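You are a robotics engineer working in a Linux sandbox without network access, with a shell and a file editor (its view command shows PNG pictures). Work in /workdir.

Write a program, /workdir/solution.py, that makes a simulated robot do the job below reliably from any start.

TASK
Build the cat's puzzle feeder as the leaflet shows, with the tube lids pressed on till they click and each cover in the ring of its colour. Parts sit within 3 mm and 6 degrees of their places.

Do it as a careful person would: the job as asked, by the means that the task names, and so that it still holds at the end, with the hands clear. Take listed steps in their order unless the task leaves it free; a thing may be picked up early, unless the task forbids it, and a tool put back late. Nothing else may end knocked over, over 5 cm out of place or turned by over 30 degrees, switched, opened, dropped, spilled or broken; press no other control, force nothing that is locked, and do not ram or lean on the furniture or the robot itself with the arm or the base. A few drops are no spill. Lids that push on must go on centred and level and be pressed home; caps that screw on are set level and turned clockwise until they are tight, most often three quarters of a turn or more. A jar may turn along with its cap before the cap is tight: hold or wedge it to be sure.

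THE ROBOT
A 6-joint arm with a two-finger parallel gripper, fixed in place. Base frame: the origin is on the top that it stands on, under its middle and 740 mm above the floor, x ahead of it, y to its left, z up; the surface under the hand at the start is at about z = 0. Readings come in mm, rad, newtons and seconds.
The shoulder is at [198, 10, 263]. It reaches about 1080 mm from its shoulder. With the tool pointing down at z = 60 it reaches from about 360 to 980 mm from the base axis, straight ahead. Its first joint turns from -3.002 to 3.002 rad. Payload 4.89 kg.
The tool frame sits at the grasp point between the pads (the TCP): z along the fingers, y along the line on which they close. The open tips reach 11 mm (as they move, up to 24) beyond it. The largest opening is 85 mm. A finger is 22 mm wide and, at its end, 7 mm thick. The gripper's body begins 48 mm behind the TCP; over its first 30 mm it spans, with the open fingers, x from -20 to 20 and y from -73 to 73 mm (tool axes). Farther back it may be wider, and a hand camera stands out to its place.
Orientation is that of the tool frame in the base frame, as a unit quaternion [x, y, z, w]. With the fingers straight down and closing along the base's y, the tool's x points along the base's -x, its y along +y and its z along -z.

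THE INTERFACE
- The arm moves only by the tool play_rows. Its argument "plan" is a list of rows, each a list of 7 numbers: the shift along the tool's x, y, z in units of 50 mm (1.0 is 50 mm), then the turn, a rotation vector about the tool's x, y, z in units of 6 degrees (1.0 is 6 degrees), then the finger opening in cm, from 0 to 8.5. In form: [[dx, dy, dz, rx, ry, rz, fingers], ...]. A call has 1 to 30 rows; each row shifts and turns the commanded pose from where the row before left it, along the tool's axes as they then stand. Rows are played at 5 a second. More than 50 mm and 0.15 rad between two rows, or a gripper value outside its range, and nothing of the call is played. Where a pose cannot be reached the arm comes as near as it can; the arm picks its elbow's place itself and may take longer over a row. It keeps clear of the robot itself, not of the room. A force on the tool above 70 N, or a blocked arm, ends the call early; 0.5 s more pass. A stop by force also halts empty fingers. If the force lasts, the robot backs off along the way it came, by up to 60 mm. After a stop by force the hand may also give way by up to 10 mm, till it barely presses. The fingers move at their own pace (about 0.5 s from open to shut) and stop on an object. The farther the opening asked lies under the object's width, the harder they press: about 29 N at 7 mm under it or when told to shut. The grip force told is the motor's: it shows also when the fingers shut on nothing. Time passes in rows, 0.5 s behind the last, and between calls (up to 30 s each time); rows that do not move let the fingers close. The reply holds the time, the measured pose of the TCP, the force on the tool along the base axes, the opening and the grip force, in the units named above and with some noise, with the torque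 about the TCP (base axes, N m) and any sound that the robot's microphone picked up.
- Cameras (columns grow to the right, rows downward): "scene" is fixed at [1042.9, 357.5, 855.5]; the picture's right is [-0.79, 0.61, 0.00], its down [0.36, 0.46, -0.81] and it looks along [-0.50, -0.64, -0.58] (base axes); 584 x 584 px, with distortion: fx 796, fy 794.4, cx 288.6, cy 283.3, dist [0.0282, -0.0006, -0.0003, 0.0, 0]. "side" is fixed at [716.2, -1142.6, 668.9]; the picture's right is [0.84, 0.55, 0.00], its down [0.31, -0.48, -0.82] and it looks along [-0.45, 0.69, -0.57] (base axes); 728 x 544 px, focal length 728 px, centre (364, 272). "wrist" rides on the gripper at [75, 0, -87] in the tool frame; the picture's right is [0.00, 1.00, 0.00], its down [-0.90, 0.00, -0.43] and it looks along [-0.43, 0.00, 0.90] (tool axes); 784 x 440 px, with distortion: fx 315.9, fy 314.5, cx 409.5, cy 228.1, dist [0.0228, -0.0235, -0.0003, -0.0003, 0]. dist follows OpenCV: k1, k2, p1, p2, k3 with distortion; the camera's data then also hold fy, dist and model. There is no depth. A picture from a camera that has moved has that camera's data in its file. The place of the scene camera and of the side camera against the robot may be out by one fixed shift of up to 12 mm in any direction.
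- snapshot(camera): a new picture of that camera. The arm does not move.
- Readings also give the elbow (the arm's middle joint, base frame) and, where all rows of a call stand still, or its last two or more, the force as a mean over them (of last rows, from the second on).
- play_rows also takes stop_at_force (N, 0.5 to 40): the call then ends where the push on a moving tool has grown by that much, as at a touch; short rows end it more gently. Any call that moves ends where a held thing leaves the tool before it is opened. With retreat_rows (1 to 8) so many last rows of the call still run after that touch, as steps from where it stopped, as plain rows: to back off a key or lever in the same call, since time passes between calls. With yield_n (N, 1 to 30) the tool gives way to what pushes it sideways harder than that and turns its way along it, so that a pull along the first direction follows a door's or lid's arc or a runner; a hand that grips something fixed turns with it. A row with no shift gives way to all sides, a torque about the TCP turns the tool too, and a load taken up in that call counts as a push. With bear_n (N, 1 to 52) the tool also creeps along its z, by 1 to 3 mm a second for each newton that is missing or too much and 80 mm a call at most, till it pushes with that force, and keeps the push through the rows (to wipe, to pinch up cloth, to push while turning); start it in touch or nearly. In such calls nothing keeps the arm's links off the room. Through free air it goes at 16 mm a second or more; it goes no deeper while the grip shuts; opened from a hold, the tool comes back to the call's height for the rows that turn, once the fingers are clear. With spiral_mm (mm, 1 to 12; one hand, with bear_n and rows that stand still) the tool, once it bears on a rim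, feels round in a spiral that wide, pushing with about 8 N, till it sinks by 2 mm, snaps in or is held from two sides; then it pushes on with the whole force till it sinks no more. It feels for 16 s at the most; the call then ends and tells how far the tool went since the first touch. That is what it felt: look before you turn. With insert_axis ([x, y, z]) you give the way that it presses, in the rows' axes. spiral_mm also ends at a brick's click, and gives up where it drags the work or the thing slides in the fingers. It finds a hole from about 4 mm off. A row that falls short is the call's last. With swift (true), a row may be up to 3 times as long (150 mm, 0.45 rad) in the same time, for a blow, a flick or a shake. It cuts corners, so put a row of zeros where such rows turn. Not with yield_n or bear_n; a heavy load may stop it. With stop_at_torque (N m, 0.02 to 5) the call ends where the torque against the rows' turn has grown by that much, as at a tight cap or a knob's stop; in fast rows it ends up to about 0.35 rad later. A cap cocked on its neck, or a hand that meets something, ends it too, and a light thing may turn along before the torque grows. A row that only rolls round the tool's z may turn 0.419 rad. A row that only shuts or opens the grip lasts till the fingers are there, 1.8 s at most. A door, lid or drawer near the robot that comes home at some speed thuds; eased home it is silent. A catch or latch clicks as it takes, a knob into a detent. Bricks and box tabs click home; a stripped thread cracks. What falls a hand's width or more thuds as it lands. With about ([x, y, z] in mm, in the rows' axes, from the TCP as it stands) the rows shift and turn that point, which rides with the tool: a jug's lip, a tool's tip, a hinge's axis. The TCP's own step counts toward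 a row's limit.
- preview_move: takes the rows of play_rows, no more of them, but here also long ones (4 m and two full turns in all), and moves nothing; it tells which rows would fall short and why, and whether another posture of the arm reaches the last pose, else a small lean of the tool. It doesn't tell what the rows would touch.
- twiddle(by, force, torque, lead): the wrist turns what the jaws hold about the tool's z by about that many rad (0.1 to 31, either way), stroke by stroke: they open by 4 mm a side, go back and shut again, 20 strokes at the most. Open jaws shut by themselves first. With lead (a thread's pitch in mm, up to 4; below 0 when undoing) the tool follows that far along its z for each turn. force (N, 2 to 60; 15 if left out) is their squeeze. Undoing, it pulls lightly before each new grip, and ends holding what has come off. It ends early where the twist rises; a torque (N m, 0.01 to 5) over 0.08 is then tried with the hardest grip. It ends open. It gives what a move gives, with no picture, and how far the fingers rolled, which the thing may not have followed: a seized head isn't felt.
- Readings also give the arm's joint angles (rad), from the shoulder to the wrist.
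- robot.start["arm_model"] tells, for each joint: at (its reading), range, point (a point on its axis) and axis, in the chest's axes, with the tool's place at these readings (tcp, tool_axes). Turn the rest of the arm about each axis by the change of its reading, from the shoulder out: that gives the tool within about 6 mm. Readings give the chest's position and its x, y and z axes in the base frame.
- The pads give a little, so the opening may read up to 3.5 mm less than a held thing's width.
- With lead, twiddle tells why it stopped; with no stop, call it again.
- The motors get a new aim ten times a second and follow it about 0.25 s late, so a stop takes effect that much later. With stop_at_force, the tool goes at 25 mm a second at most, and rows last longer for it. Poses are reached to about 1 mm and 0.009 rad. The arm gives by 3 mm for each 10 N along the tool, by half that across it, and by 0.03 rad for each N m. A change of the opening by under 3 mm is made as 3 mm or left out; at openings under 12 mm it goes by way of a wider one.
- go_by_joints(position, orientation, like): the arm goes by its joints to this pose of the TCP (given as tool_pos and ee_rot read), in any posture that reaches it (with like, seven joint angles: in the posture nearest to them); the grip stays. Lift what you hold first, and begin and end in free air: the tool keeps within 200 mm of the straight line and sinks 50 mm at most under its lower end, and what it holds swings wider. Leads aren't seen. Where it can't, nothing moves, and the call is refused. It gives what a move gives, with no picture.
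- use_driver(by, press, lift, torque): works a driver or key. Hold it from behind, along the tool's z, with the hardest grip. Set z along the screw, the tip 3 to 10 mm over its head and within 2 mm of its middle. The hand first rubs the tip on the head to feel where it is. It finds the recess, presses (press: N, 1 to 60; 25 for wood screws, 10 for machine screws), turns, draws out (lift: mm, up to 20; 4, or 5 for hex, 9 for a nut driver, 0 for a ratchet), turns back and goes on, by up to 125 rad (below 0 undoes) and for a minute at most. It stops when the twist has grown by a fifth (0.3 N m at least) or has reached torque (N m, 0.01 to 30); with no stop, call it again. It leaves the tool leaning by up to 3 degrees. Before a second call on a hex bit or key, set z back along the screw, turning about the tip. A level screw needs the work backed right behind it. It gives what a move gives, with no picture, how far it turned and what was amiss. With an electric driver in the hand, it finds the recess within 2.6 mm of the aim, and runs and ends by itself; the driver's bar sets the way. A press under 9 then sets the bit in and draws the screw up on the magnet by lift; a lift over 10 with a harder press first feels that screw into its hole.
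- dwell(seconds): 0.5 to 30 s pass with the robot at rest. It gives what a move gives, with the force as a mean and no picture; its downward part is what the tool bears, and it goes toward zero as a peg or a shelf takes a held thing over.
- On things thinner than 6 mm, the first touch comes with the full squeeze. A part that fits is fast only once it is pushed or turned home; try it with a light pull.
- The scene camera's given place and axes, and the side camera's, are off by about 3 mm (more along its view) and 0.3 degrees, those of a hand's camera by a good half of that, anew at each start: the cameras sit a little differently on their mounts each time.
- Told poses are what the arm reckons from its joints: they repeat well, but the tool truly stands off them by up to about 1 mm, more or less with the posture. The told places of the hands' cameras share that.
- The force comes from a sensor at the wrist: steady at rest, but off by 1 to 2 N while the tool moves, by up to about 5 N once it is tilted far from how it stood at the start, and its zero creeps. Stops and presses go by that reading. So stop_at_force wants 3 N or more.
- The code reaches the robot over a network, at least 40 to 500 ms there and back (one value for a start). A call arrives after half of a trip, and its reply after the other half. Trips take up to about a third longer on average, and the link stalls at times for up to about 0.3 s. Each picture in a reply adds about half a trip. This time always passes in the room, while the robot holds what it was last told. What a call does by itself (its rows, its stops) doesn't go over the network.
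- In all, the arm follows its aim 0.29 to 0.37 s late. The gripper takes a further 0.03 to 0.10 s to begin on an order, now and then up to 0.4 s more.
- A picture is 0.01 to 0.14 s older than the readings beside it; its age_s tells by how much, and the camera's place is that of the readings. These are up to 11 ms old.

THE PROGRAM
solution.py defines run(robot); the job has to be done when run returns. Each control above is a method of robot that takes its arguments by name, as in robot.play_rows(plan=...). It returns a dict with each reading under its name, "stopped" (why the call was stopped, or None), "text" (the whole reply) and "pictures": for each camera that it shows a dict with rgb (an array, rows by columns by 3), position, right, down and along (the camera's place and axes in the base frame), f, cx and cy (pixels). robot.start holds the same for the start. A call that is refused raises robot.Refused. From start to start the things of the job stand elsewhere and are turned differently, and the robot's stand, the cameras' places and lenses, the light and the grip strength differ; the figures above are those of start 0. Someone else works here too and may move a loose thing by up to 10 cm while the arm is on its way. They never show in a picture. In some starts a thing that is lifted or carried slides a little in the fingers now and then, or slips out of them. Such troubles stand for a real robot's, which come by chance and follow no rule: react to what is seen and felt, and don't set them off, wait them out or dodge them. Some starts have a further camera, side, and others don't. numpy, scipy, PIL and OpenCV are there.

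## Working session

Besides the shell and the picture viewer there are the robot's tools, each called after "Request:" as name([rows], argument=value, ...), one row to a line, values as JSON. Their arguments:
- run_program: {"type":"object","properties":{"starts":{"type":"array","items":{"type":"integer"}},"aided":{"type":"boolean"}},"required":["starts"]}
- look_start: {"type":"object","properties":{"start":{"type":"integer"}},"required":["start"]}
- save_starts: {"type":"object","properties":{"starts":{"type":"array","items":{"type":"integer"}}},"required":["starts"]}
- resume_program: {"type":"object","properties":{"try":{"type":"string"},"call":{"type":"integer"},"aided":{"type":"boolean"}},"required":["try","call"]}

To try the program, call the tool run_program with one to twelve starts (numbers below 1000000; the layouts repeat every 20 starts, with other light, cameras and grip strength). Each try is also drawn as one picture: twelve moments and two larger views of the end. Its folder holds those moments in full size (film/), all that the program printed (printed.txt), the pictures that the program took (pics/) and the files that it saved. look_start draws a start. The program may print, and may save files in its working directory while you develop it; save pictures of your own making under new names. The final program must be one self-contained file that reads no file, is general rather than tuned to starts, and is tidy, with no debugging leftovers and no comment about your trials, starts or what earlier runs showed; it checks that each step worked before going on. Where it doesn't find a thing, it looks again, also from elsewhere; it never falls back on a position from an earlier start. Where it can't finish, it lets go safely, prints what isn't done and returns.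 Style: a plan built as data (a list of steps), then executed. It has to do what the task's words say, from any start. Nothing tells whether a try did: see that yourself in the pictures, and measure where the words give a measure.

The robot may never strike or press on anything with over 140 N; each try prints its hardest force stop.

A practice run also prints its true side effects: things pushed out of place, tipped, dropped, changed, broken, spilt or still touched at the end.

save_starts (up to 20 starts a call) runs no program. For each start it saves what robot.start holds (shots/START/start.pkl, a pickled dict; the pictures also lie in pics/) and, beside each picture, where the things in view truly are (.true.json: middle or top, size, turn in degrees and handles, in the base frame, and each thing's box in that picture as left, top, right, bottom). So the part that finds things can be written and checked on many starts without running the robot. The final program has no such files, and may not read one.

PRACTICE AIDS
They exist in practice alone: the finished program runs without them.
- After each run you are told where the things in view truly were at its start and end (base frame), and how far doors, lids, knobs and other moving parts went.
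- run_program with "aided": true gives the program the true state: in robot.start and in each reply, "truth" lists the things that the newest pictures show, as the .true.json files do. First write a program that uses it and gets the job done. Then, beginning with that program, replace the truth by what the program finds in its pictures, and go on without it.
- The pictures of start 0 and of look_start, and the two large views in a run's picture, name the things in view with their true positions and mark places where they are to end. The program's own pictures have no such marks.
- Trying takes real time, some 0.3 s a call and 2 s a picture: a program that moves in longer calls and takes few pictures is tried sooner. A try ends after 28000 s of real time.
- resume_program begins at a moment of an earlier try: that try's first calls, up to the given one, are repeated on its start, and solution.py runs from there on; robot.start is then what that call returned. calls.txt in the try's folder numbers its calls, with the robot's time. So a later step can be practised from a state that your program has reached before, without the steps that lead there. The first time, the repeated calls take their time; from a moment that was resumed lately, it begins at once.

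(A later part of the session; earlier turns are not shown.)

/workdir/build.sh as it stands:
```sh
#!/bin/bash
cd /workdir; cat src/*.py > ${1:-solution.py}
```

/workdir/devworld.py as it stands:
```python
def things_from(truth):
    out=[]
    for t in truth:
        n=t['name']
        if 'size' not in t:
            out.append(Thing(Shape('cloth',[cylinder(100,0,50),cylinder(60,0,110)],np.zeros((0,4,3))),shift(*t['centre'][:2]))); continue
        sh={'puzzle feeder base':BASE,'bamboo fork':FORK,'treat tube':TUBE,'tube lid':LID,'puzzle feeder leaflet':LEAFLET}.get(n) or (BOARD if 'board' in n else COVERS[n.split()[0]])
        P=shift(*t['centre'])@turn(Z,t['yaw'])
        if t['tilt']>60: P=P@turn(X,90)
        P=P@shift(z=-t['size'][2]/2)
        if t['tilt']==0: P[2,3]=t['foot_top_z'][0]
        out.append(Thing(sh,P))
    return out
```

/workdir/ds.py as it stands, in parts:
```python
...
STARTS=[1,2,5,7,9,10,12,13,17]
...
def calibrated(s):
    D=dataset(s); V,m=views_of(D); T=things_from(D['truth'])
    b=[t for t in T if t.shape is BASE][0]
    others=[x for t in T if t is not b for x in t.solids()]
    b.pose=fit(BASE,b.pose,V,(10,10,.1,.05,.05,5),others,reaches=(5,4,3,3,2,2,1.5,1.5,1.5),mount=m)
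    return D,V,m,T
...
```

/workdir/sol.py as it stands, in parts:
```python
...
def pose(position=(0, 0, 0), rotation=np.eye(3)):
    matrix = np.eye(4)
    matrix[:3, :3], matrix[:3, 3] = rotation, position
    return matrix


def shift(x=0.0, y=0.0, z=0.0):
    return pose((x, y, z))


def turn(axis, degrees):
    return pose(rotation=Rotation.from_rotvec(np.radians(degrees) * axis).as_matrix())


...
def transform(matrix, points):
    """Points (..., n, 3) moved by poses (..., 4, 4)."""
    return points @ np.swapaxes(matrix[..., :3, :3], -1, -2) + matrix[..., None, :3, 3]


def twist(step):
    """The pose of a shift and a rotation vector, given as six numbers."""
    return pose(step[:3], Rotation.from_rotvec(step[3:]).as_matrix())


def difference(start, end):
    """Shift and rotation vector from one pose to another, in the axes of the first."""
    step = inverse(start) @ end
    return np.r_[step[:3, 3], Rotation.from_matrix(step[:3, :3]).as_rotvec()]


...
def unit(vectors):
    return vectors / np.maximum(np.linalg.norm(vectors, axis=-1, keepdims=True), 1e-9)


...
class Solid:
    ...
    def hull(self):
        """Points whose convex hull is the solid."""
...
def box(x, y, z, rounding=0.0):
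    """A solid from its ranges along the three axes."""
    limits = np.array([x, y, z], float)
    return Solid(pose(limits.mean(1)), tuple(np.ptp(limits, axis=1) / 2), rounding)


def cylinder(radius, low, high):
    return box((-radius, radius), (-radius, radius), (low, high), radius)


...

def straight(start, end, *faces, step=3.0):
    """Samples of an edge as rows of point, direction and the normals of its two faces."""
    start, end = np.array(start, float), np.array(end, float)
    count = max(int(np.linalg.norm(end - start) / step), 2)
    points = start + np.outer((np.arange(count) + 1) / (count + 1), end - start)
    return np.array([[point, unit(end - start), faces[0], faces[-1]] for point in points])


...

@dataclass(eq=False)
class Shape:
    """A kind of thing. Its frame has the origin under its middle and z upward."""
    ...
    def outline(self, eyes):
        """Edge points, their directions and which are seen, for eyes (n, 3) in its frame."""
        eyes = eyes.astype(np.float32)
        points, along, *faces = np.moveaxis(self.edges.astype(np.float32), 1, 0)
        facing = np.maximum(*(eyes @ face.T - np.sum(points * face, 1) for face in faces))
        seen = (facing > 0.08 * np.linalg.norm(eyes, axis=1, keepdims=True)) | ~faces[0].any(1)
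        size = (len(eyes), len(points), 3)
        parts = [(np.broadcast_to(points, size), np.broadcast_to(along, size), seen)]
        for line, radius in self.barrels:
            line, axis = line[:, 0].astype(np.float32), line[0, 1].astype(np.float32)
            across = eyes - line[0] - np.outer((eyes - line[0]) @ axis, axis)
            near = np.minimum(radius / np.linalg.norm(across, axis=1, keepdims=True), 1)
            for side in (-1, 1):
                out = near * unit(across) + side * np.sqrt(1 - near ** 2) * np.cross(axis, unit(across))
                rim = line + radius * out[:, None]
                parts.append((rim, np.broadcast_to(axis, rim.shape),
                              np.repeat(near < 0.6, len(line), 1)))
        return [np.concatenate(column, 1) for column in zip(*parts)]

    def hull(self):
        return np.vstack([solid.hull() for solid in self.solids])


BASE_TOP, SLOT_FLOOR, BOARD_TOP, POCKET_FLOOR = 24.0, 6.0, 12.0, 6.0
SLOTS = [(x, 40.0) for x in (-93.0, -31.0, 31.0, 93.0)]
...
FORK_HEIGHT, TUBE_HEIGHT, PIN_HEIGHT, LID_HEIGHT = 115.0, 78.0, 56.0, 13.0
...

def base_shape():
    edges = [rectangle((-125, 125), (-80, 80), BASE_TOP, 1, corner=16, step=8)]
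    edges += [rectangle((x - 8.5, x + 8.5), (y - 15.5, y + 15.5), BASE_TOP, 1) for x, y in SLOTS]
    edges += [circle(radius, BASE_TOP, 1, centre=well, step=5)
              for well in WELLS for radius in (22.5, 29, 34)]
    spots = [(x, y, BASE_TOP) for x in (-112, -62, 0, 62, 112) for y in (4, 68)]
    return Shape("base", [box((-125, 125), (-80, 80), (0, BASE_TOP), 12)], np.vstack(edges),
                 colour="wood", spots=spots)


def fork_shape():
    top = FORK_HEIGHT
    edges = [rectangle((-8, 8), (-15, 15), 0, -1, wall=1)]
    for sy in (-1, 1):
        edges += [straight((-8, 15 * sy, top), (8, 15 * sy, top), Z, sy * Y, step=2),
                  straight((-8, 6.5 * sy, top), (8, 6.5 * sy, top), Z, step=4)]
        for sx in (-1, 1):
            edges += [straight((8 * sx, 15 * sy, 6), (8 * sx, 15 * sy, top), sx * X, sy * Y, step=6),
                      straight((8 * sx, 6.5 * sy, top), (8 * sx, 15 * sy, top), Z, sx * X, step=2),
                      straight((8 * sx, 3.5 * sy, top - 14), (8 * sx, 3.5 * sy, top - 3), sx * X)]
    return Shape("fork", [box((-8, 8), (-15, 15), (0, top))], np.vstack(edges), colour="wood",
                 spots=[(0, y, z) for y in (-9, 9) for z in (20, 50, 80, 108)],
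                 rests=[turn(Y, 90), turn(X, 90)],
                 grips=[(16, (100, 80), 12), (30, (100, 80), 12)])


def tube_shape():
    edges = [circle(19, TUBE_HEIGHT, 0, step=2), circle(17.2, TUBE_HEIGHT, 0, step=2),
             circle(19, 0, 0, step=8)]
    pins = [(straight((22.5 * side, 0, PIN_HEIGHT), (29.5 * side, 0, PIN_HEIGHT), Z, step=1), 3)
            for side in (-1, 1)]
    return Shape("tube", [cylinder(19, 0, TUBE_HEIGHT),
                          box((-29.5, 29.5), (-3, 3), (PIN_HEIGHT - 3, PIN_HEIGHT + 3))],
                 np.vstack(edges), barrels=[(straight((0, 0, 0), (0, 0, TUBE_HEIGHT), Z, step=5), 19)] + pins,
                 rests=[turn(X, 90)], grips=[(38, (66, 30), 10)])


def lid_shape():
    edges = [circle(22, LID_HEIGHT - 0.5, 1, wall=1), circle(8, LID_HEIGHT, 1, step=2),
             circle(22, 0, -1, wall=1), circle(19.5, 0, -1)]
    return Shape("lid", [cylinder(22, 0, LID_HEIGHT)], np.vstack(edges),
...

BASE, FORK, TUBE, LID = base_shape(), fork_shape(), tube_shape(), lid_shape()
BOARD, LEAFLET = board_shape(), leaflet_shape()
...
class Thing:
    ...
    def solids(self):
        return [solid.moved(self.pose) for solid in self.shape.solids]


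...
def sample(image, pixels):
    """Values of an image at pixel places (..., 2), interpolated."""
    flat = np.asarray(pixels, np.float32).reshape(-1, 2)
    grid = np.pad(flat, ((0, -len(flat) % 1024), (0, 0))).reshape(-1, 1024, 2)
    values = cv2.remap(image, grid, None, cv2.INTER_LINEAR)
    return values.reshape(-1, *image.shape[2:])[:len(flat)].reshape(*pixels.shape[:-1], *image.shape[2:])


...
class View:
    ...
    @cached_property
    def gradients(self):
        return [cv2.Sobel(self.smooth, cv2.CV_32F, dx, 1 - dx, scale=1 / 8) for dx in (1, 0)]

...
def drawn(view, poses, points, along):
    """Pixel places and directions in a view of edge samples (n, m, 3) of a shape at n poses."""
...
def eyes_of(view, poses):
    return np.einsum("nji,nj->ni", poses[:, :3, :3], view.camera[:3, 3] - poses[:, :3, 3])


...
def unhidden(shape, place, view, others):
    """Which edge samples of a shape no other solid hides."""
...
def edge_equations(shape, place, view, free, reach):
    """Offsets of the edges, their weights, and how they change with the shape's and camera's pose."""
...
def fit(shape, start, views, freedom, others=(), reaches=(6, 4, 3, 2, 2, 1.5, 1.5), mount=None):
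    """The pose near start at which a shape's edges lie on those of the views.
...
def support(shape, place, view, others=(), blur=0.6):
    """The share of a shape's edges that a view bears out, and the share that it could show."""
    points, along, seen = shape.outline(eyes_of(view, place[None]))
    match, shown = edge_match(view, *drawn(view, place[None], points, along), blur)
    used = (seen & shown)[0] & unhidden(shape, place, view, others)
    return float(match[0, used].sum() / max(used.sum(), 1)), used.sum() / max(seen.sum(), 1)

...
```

View /workdir/tmp/a.png

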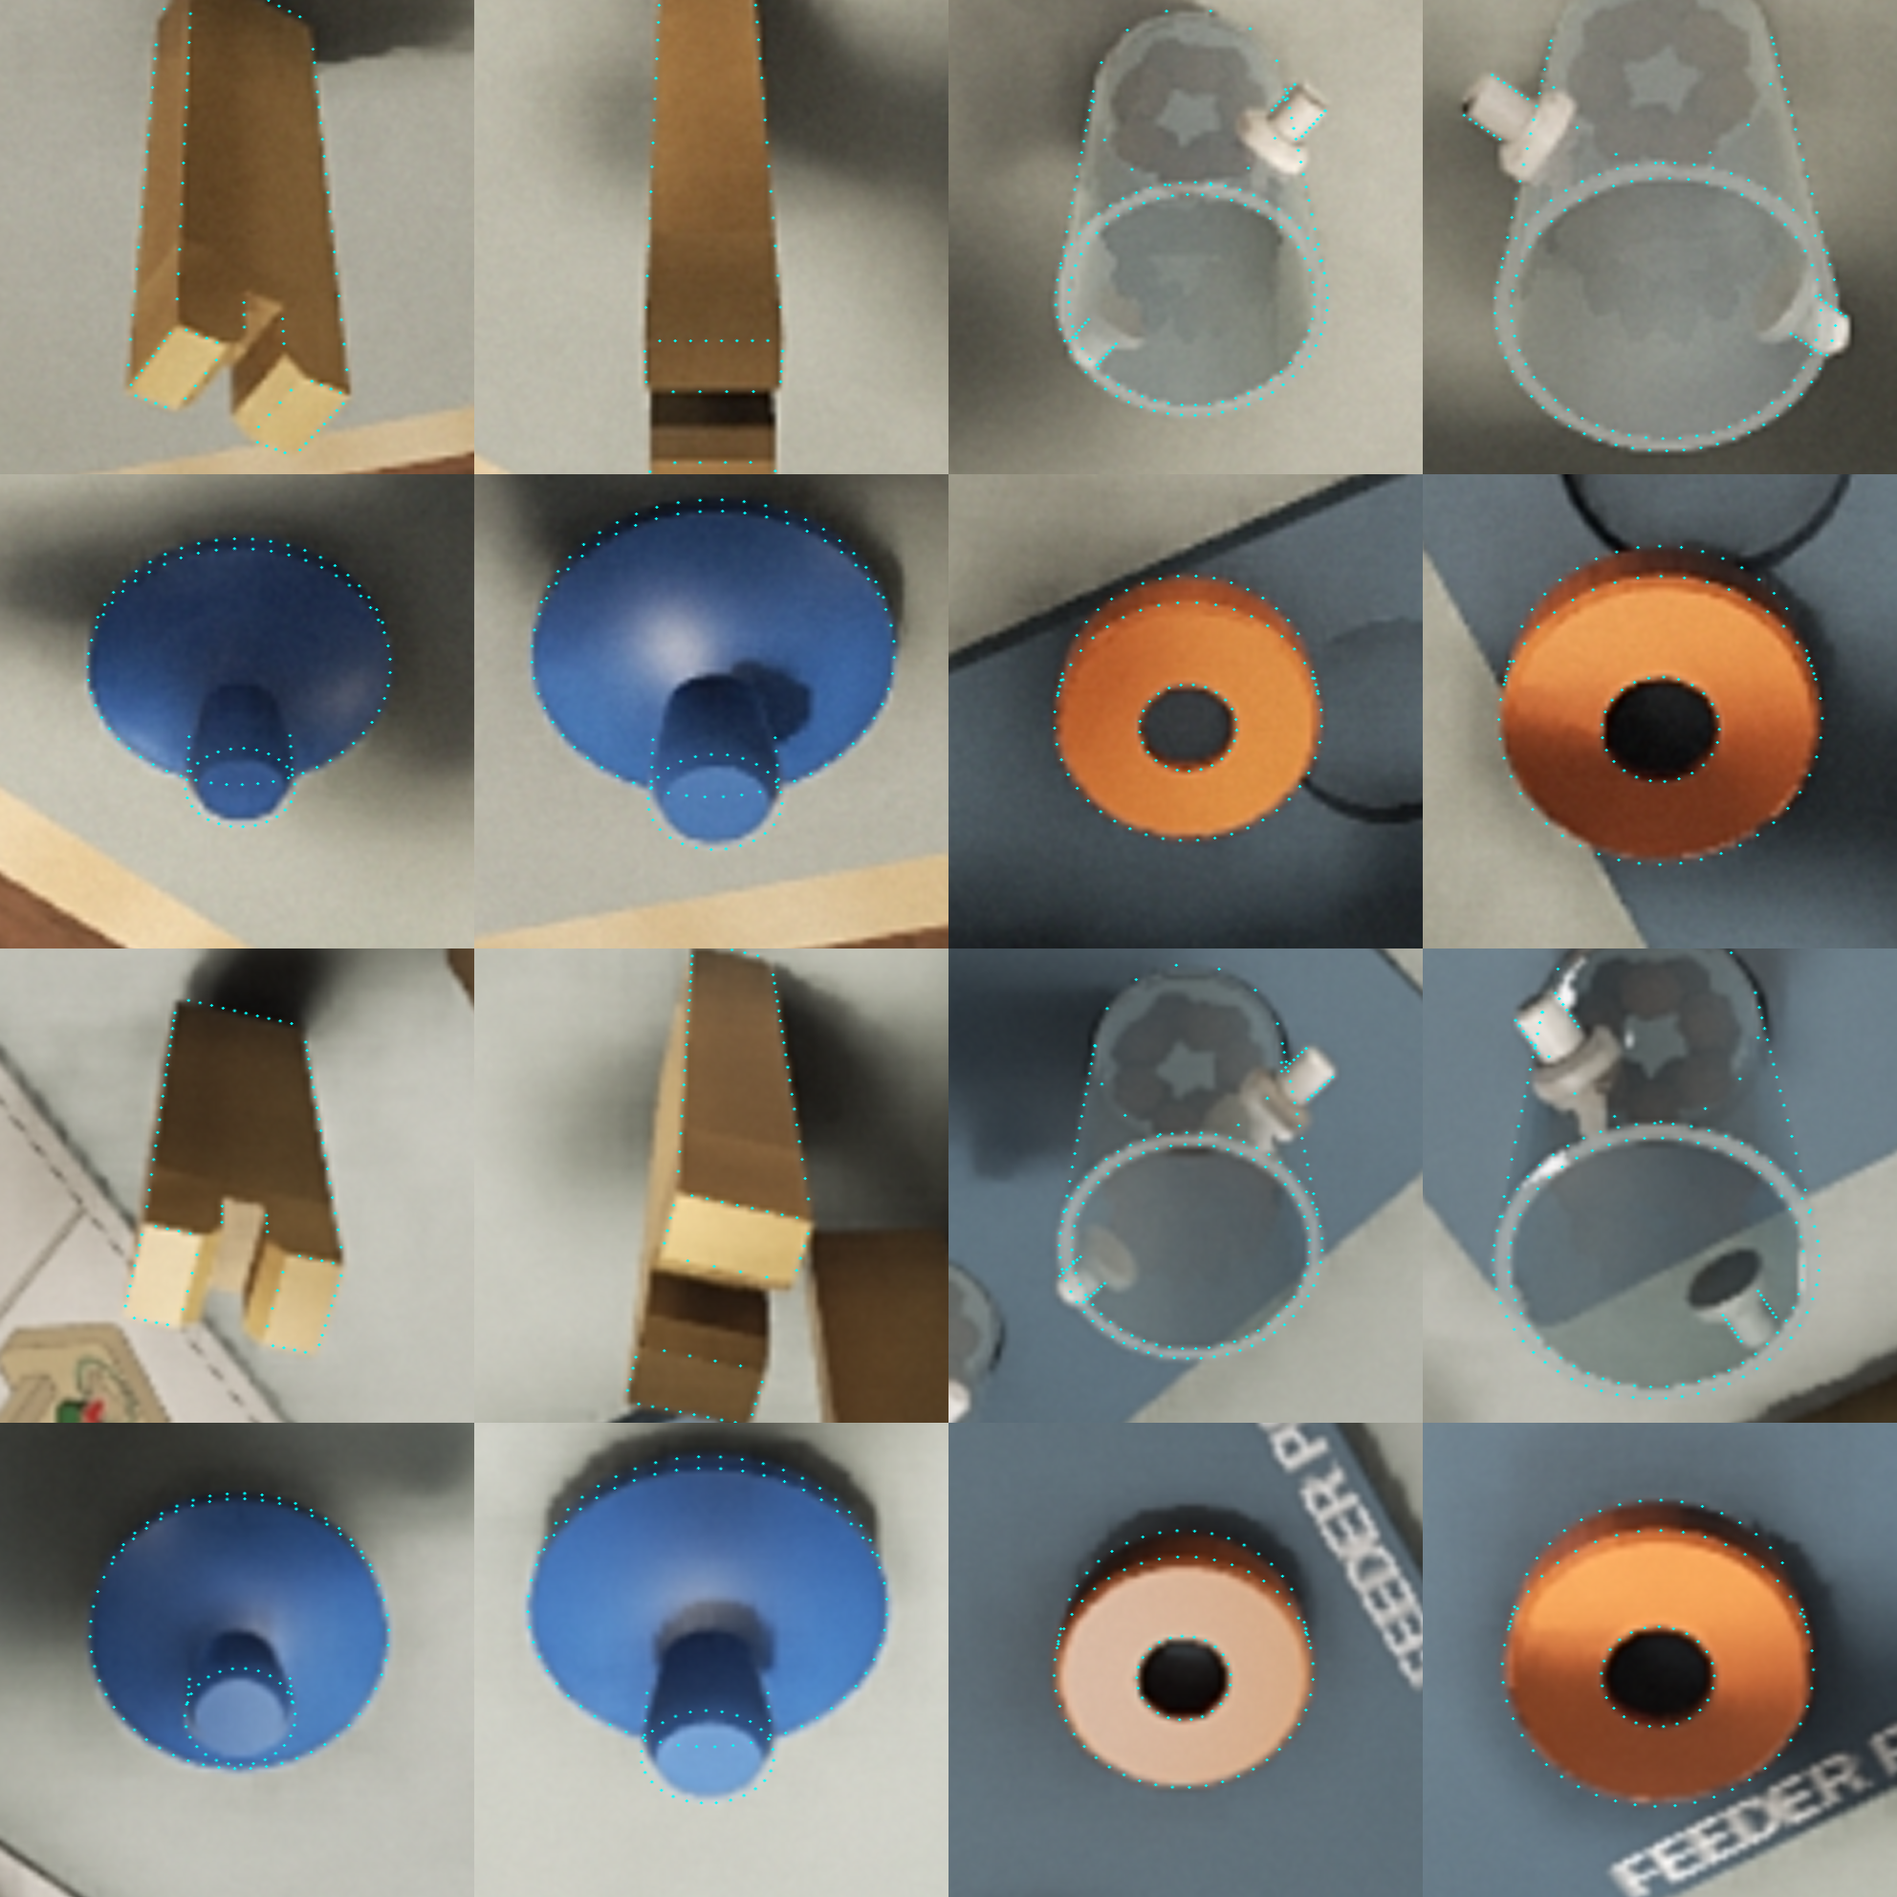

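```bash
cd /workdir && python3 - <<'EOF'
s=open('/workdir/src/20_shapes.py').read()
a=s.index('def straight('); b=s.index('@dataclass(eq=False)\nclass Shape')
s=s[:a]+'''ALWAYS = np.zeros(3)


def straight(start, end, first=ALWAYS, second=None, step=3.0):
    """Samples of an edge, as rows of point, direction and three face normals.

    A sample is seen where its first or second face is turned to the eye, and its third too.
    """
    start, end = np.array(start, float), np.array(end, float)
    count = max(round(np.linalg.norm(end - start) / step), 2)
    points = start + np.outer((np.arange(count) + 1) / (count + 1), end - start)
    faces = first, first if second is None else second, ALWAYS
    return np.array([[point, unit(end - start), *faces] for point in points])


def circle(radius, z, first=None, second=None, third=None, count=48):
    """Samples of a level circle. Faces are given in degrees: 0 is outward, 90 is up."""
    angles = np.linspace(0, 2 * np.pi, count, endpoint=False)
    out = np.c_[np.cos(angles), np.sin(angles), 0 * angles]
    faces = [0 * out if face is None else np.cos(np.radians(face)) * out + np.sin(np.radians(face)) * Z
             for face in (first, first if second is None else second, third)]
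    return np.stack([radius * out + z * Z, np.cross(Z, out), *faces], 1)


def rim(radius, z, upper, lower, count=48):
    """A circle between two faces that is an edge only as part of the outline."""
    return np.vstack([circle(radius, z, upper, third=lower + 180, count=count),
                      circle(radius, z, lower, third=upper + 180, count=count)])


def rectangle(x, y, z, corner=0.0, step=3.0):
    """The sides of a level rectangle that faces up, without its rounded corners."""
    return np.vstack([straight((x[0] + corner, side, z), (x[1] - corner, side, z), Z, step=step) for side in y]
                     + [straight((side, y[0] + corner, z), (side, y[1] - corner, z), Z, step=step) for side in x])


def moved(edges, by):
    edges = edges @ by[:3, :3].T
    edges[:, 0] += by[:3, 3]
    return edges


'''+s[b:]
s=s.replace('''        facing = np.maximum(*(eyes @ face.T - np.sum(points * face, 1) for face in faces))
        seen = (facing > 0.08 * np.linalg.norm(eyes, axis=1, keepdims=True)) | ~faces[0].any(1)
''','''        least = 0.04 * np.linalg.norm(eyes, axis=1, keepdims=True)
        facing = [(eyes @ face.T - np.sum(points * face, 1) > least) | ~face.any(1) for face in faces]
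        seen = (facing[0] | facing[1]) & facing[2]
''')
a=s.index('def base_shape'); b=s.index('BASE, FORK, TUBE, LID =')
s=s[:a]+'''def base_shape(d=(125, 80, 8.5, 15.5, 22.5, 29, 34, -42, 40, 78, 62)):
    edges = [rectangle((-d[0], d[0]), (-d[1], d[1]), BASE_TOP, corner=16, step=8)]
    edges += [rectangle((x * d[10] - d[2], x * d[10] + d[2]), (d[8] - d[3], d[8] + d[3]), BASE_TOP) for x in (-1.5, -.5, .5, 1.5)]
    edges += [moved(circle(radius, BASE_TOP, 90, count=36), shift(x * d[9], d[7]))
              for x in (-1, 0, 1) for radius in d[4:7]]
    spots = [(x, y, BASE_TOP) for x in (-112, -62, 0, 62, 112) for y in (4, 68)]
    return Shape("base", [box((-125, 125), (-80, 80), (0, BASE_TOP), 12)], np.vstack(edges),
                 colour="wood", spots=spots)


def fork_shape(d=(8, 15, 115, 6.5, 3.5, 101, 0.0)):
    a, b, top, c, n, low, foot = d
    edges = []
    for sy in (-1, 1):
        edges += [straight((-a, b * sy, top), (a, b * sy, top), Z, sy * Y, step=2),
                  straight((-a, b * sy, foot), (a, b * sy, foot), -Z, sy * Y, step=4),
                  straight((-a, c * sy, top), (a, c * sy, top), Z, step=4),
                  straight((a * sy, -b, foot), (a * sy, b, foot), -Z, sy * X, step=5),
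                  straight((a * sy, -n, low), (a * sy, n, low), sy * X)]
        for sx in (-1, 1):
            edges += [straight((a * sx, b * sy, 6), (a * sx, b * sy, top), sx * X, sy * Y, step=6),
                      straight((a * sx, c * sy, top), (a * sx, b * sy, top), Z, sx * X, step=2),
                      straight((a * sx, n * sy, 101), (a * sx, n * sy, 112), sx * X, step=3.5)]
    return Shape("fork", [box((-8, 8), (-15, 15), (0, top))], np.vstack(edges), colour="wood",
                 spots=[(0, y, z) for y in (-9, 9) for z in (20, 50, 80, 108)],
                 rests=[turn(Y, 90), turn(X, 90)],
                 grips=[(16, (100, 80), 12), (30, (100, 80), 12)])


def tube_shape(d=(19, 17.2, 78, 19, 56, 3, 29.5, 6.5, 22, 19.3)):
    edges = [circle(d[0], d[2]), circle(d[1], d[2])]
    barrels = [(straight((0, 0, 4), (0, 0, TUBE_HEIGHT), step=6), d[3])]
    for side in (-90, 90):
        pin = shift(z=d[4]) @ turn(Y, side)
        edges += [moved(np.vstack([rim(d[5], d[6], 90, 0, 12), rim(d[7], d[8], 90, 0, 18),
                                   rim(d[7], d[9], 0, -90, 18)]), pin)]
        barrels += [(moved(straight((0, 0, 23), (0, 0, 29.5), step=1.5), pin), d[5])]
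    return Shape("tube", [cylinder(19, 0, TUBE_HEIGHT),
                          box((-29.5, 29.5), (-3, 3), (PIN_HEIGHT - 3, PIN_HEIGHT + 3))],
                 np.vstack(edges), barrels, rests=[turn(X, 90)], grips=[(38, (66, 30), 10)])


def lid_shape(d=(20.8, 13, 22, 11.6, 22, 0.5, 8)):
    edges = [circle(d[0], LID_HEIGHT, 90, third=0), circle(d[0], LID_HEIGHT, 90, third=225),
             rim(d[2], d[3], 45, 0), circle(d[4], d[5], 0, -90), circle(d[6], d[1], 90, count=30),
             circle(19.5, 0, -90), circle(8, 11, -90, count=30)]
    return Shape("lid", [cylinder(22, 0, LID_HEIGHT)], np.vstack(edges),
                 barrels=[(straight((0, 0, 0), (0, 0, LID_HEIGHT)), d[2])], colour="orange",
                 spots=list(circle(15, LID_HEIGHT - 1, count=8)[:, 0]), round=True,
                 rests=[turn(X, 180), turn(X, 90)], grips=[(44, (7.5, 9, 10.5), 6)])


def cover_shape(colour="red", d=(27, 7, 27, 10, 7.4, 40, 8.4)):
    edges = [circle(d[0], d[1], 0, -90), circle(d[2], d[3], 70), circle(d[4], d[5], 90, count=30),
             circle(22, 0, -90)]
    return Shape(colour + " cover", [cylinder(27, 0, 13), cylinder(16, 13, 18), cylinder(9, 18, 40)],
                 np.vstack(edges), barrels=[(straight((0, 0, 24), (0, 0, 36)), d[6])], colour=colour,
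                 spots=list(circle(18, 14, count=8)[:, 0]) + [(0, 0, 35)], round=True,
                 rests=[turn(X, 122)], grips=[(17.7, (30, 32), 8)])


def board_shape():
    return Shape("board", [box((-130, 130), (-90, 90), (0, BOARD_TOP), 8)],
                 rectangle((-130, 130), (-90, 90), BOARD_TOP, corner=12, step=8), colour="slate",
                 spots=[(x, y, BOARD_TOP) for x in (-115, -45, 45, 115) for y in (-72, 0, 76)])


def leaflet_shape():
    panel = shift(y=-96) @ turn(X, 60.5)
    spots = np.array([(x, y, 0) for x in (-200, -100, 0, 100, 200) for y in (12, 140, 292)])
    return Shape("leaflet", [box((-210, 210), (0, 304), (-6, 1)).moved(panel),
                             box((-150, 150), (-60, 96), (0, 60)), box((-110, 110), (0, 96), (0, 170))],
                 moved(rectangle((-210, 210), (0, 304), 0, step=10), panel), colour="white",
                 spots=list(transform(panel, spots)))


'''+s[b:]
open('/workdir/src/20_shapes.py','w').write(s)
EOF
./build.sh sol.py && cat > t3.py <<'EOF'
from ds import *
import inspect,sys
items={k:[] for k in ('base','fork','tube','lid','cover')}
for s in STARTS:
    D,V,m,T=calibrated(s)
    for i,t in enumerate(T):
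        key=t.shape.name.split()[-1]
        vs=[v for v in V if v.tag==i]
        if not vs or key not in items or D['truth'][i]['tilt']>0: continue
        for v in vs: v.gradients; v.grain; v.rgb=None; v.smooth=None; v.__dict__['gradients']=[g.astype(np.float32) for g in v.gradients]
        # keep only a window to save memory
        items[key].append((t,vs,[x for u in T if u is not t for x in u.solids()])) if key==sys.argv[1] else None
    del V,D
key=sys.argv[1]
make={'base':base_shape,'fork':fork_shape,'tube':tube_shape,'lid':lid_shape,'cover':cover_shape}[key]
d=np.array(inspect.signature(make).parameters['d'].default,float)
for it in range(6):
    sh=make(d=d); alt=[make(d=d+0.02*e) for e in np.eye(len(d))]
    A=np.zeros((len(d),len(d))); B=np.zeros(len(d)); rs=[]
    for t,vs,others in items[key]:
        P=fit(sh,t.pose,vs,(5,5,.2,.05,.05,5),others,reaches=(4,3,2,1.5,1.5,1.5))
        Js=[];O=[];W=[]
        for v in vs:
            eye=eyes_of(v,P[None]); pts,al,seen=sh.outline(eye); px,dr=drawn(v,P[None],pts,al)
            free=unhidden(sh,P,v,others); used=seen[0]&free&(sample(v.clear,px[0])>.99)
            if not used.any(): continue
            o,w,J=edge_equations(sh,P,v,free,1.5); n=unit(dr[0,used]@np.array([[0,1],[-1,0]]))
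            Jd=[]
            for a in alt:
                p2=a.outline(eye)[0]
                Jd.append(np.sum((drawn(v,P[None],p2,al)[0]-px)[0,used]*n,1)/.02 if p2.shape==pts.shape else 0*o)
            Js.append(np.c_[np.array(Jd).T,J[:,[0,1,5]]]);O.append(o);W.append(w)
        J=np.vstack(Js);o=np.concatenate(O);w=np.concatenate(W); k=len(d)
        H=J.T*w@J; g=J.T*w@o; Hi=np.linalg.inv(H[k:,k:]+1e-3*np.eye(3))
        A+=H[:k,:k]-H[:k,k:]@Hi@H[k:,:k]; B+=g[:k]-H[:k,k:]@Hi@g[k:]
        rs.append(np.sqrt((w*o*o).sum()/w.sum()))
    d=d+np.linalg.solve(A+20*np.eye(len(d)),B)
    if it in(0,3,5): print(key,d,'rms %.3f'%np.mean(rs),len(rs))
print('sigma',np.sqrt(np.diag(np.linalg.inv(A+1e-3*np.eye(len(d))))))
EOF
for k in base fork tube lid cover; do python3 t3.py $k; done
```

```text
base [124.84  79.88   8.49  15.47  22.54  29.    33.91 -42.    40.03  78.03  61.99] rms 0.267 9
base [124.73  79.8    8.48  15.45  22.56  29.    33.88 -41.99  40.03  78.02  61.98] rms 0.246 9
base [124.72  79.79   8.48  15.45  22.56  28.99  33.88 -41.99  40.03  78.02  61.97] rms 0.245 9
sigma [0.03 0.02 0.02 0.02 0.01 0.01 0.01 0.02 0.03 0.01 0.01]
fork [  8.03  15.01 115.02   6.47   3.43 100.95   0.45] rms 0.284 36
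fork [  8.04  15.02 115.05   6.45   3.4  100.9    1.48] rms 0.274 36
fork [  8.04  15.02 115.05   6.45   3.4  100.91   1.82] rms 0.272 36
sigma [0.01 0.01 0.03 0.03 0.05 0.19 0.26]
tube [19.05 17.09 78.08 18.88 56.09  2.93 29.35  6.2  21.79 18.9 ] rms 0.398 26
tube [19.07 17.05 78.14 18.78 56.19  2.89 29.13  5.71 21.34 18.38] rms 0.323 26
tube [19.07 17.05 78.15 18.77 56.22  2.88 29.07  5.71 21.13 18.36] rms 0.317 26
sigma [0.01 0.01 0.03 0.03 0.05 0.03 0.05 0.06 0.07 0.05]
lid [20.77 12.99 21.79 11.69 21.76  0.23  7.74] rms 0.477 20
lid [20.78 12.94 21.67 11.71 21.56 -0.27  7.67] rms 0.320 20
lid [20.79 12.92 21.66 11.7  21.53 -0.38  7.67] rms 0.320 20
sigma [0.04 0.06 0.03 0.1  0.07 0.22 0.02]
cover [26.86  6.76 27.01 10.5   7.14 39.85  8.44] rms 0.439 26
cover [26.73  6.36 26.98 10.85  7.05 39.89  8.48] rms 0.302 26
cover [26.7   6.24 26.98 10.87  7.04 39.9   8.49] rms 0.301 26
sigma [0.06 0.25 0.02 0.06 0.02 0.05 0.05]
```

```bash
cd /workdir && python3 - <<'EOF'
s=open('/workdir/src/20_shapes.py').read()
a=s.index('def base_shape'); b=s.index('def board_shape')
s=s[:a]+'''def base_shape():
    edges = [rectangle((-124.7, 124.7), (-79.8, 79.8), BASE_TOP, corner=16, step=8)]
    edges += [rectangle((x - 8.5, x + 8.5), (y - 15.5, y + 15.5), BASE_TOP) for x, y in SLOTS]
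    edges += [moved(circle(radius, BASE_TOP, 90, count=36), shift(*well))
              for well in WELLS for radius in (22.55, 29, 33.9)]
    spots = [(x, y, BASE_TOP) for x in (-112, -62, 0, 62, 112) for y in (4, 68)]
    return Shape("base", [box((-125, 125), (-80, 80), (0, BASE_TOP), 12)], np.vstack(edges),
                 colour="wood", spots=spots)


def fork_shape():
    top, notch = FORK_HEIGHT, FORK_HEIGHT - 14
    edges = []
    for sy in (-1, 1):
        edges += [straight((-8, 15 * sy, top), (8, 15 * sy, top), Z, sy * Y, step=2),
                  straight((-8, 15 * sy, 2), (8, 15 * sy, 2), -Z, sy * Y, step=4),
                  straight((-8, 6.5 * sy, top), (8, 6.5 * sy, top), Z, step=4),
                  straight((8 * sy, -15, 2), (8 * sy, 15, 2), -Z, sy * X, step=5),
                  straight((8 * sy, -3.5, notch), (8 * sy, 3.5, notch), sy * X)]
        for sx in (-1, 1):
            edges += [straight((8 * sx, 15 * sy, 6), (8 * sx, 15 * sy, top), sx * X, sy * Y, step=6),
                      straight((8 * sx, 6.5 * sy, top), (8 * sx, 15 * sy, top), Z, sx * X, step=2),
                      straight((8 * sx, 3.5 * sy, notch), (8 * sx, 3.5 * sy, top - 3), sx * X, step=3.5)]
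    return Shape("fork", [box((-8, 8), (-15, 15), (0, top))], np.vstack(edges), colour="wood",
                 spots=[(0, y, z) for y in (-9, 9) for z in (20, 50, 80, 108)],
                 rests=[turn(Y, 90), turn(X, 90)],
                 grips=[(16, (100, 80), 12), (30, (100, 80), 12)])


def tube_shape():
    edges = [circle(19.05, TUBE_HEIGHT), circle(17.05, TUBE_HEIGHT)]
    barrels = [(straight((0, 0, 4), (0, 0, TUBE_HEIGHT), step=6), 18.8)]
    for side in (-90, 90):
        pin = shift(z=PIN_HEIGHT) @ turn(Y, side)
        edges += [moved(np.vstack([rim(2.9, 29.1, 90, 0, 12), rim(5.7, 21.1, 90, 0, 18),
                                   rim(5.7, 18.4, 0, -90, 18)]), pin)]
        barrels += [(moved(straight((0, 0, 23), (0, 0, 29.5), step=1.5), pin), 2.9)]
    return Shape("tube", [cylinder(19, 0, TUBE_HEIGHT),
                          box((-29.5, 29.5), (-3, 3), (PIN_HEIGHT - 3, PIN_HEIGHT + 3))],
                 np.vstack(edges), barrels, rests=[turn(X, 90)], grips=[(38, (66, 30), 10)])


def lid_shape():
    edges = [circle(20.8, LID_HEIGHT, 90, third=0), circle(20.8, LID_HEIGHT, 90, third=225),
             rim(21.65, 11.7, 45, 0), circle(21.6, 0, 0, -90), circle(7.7, LID_HEIGHT, 90, count=30),
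             circle(19.5, 0, -90), circle(7.7, 11, -90, count=30)]
    return Shape("lid", [cylinder(21.7, 0, LID_HEIGHT)], np.vstack(edges),
                 barrels=[(straight((0, 0, 0), (0, 0, LID_HEIGHT)), 21.65)], colour="orange",
                 spots=list(circle(15, LID_HEIGHT - 1, count=8)[:, 0]), round=True,
                 rests=[turn(X, 180), turn(X, 90)], grips=[(43.3, (7.5, 9, 10.5), 6)])


def cover_shape(colour):
    edges = [circle(26.8, 6.5, 0, -90), circle(27, 10.8, 70), circle(7.05, 40, 90, count=30),
             circle(22, 0, -90)]
    return Shape(colour + " cover", [cylinder(27, 0, 13), cylinder(16, 13, 18), cylinder(9, 18, 40)],
                 np.vstack(edges), barrels=[(straight((0, 0, 24), (0, 0, 36)), 8.5)], colour=colour,
                 spots=list(circle(18, 14, count=8)[:, 0]) + [(0, 0, 35)], round=True,
                 rests=[turn(X, 122)], grips=[(17.7, (30, 32), 8)])


'''+s[b:]
open('/workdir/src/20_shapes.py','w').write(s)
EOF
./build.sh sol.py && cat > t4.py <<'EOF'
from ds import *
R={}
rng=np.random.default_rng(0)
for s in STARTS:
    D,V,m,T=calibrated(s)
    for i,t in enumerate(T):
        key=t.shape.name.split()[-1]
        vs=[v for v in V if v.tag==i]
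        if not vs or t.shape is BASE or D['truth'][i]['tilt']>0: continue
        others=[x for u in T if u is not t for x in u.solids()]
        P0=fit(t.shape,t.pose,vs,(5,5,.1,.05,.05,5),others)
        for n,use in (('two',vs),('one',vs[-1:])):
            st=P0@twist(np.r_[rng.normal(size=3)*1.2,0,0,rng.normal()*.06])
            P=fit(t.shape,st,use,(8,8,8,8,8,10),others)
            top=t.shape.hull()[:,2].max()*.8
            d=difference(P0@shift(z=top),P@shift(z=top)); d[3:]=np.degrees(d[3:])
            if t.shape.round: d[5]=0
            R.setdefault((key,n),[]).append(np.r_[d,min(support(t.shape,P,v,others)[0] for v in use)])
        d=difference(t.pose,P0); d[3:]=np.degrees(d[3:]); R.setdefault((key,'truth'),[]).append(np.r_[P0[:3,3]-t.pose[:3,3],d[3:],0])
for k,v in sorted(R.items()):
    v=np.array(v); print(k,'med',np.median(np.abs(v),0),'max',np.abs(v).max(0)[:6],'minsup %.2f'%v[:,6].min(),'mean z %.2f'%v[:,2].mean())
EOF
python3 t4.py
```

```text
('cover', 'one') med [0.1  0.07 0.18 0.13 0.15 0.   0.82] max [0.46 0.34 0.86 0.35 0.37 0.  ] minsup 0.63 mean z -0.15
('cover', 'truth') med [0.72 0.45 0.02 0.   0.   0.   0.  ] max [1.63 1.59 0.06 0.01 0.01 0.  ] minsup 0.00 mean z -0.00
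('cover', 'two') med [0.06 0.03 0.16 0.07 0.12 0.   0.74] max [0.37 0.13 0.54 0.27 0.29 0.  ] minsup 0.62 mean z -0.03
('fork', 'one') med [0.13 0.19 0.47 0.09 0.1  0.14 0.79] max [1.36 0.72 3.1  0.59 1.82 5.89] minsup 0.55 mean z 0.52
('fork', 'truth') med [0.78 0.56 0.02 0.   0.   0.15 0.  ] max [2.03 1.2  0.05 0.02 0.01 1.14] minsup 0.00 mean z 0.01
('fork', 'two') med [0.03 0.02 0.23 0.08 0.08 0.04 0.77] max [0.27 0.12 0.51 0.49 0.87 0.43] minsup 0.65 mean z 0.09
('lid', 'one') med [0.14 0.21 0.38 0.66 0.4  0.   0.91] max [0.87 0.63 2.9  3.94 3.42 0.  ] minsup 0.80 mean z -0.04
('lid', 'truth') med [0.59 0.59 0.02 0.   0.   0.   0.  ] max [1.49 1.63 0.06 0.   0.   0.  ] minsup 0.00 mean z -0.00
('lid', 'two') med [0.07 0.03 0.21 0.41 0.34 0.   0.9 ] max [0.29 0.48 2.87 1.25 2.24 0.  ] minsup 0.59 mean z -0.18
('tube', 'one') med [0.2  0.17 0.3  0.33 0.41 0.22 0.65] max [2.48 2.77 5.18 3.27 2.77 3.08] minsup 0.42 mean z -0.64
('tube', 'truth') med [0.77 0.42 0.05 0.   0.   0.22 0.  ] max [1.55 1.34 0.14 0.01 0.01 0.72] minsup 0.00 mean z 0.04
('tube', 'two') med [0.06 0.05 0.2  0.15 0.14 0.06 0.58] max [ 1.6   1.89  1.96  1.35  1.34 13.52] minsup 0.34 mean z -0.10
```

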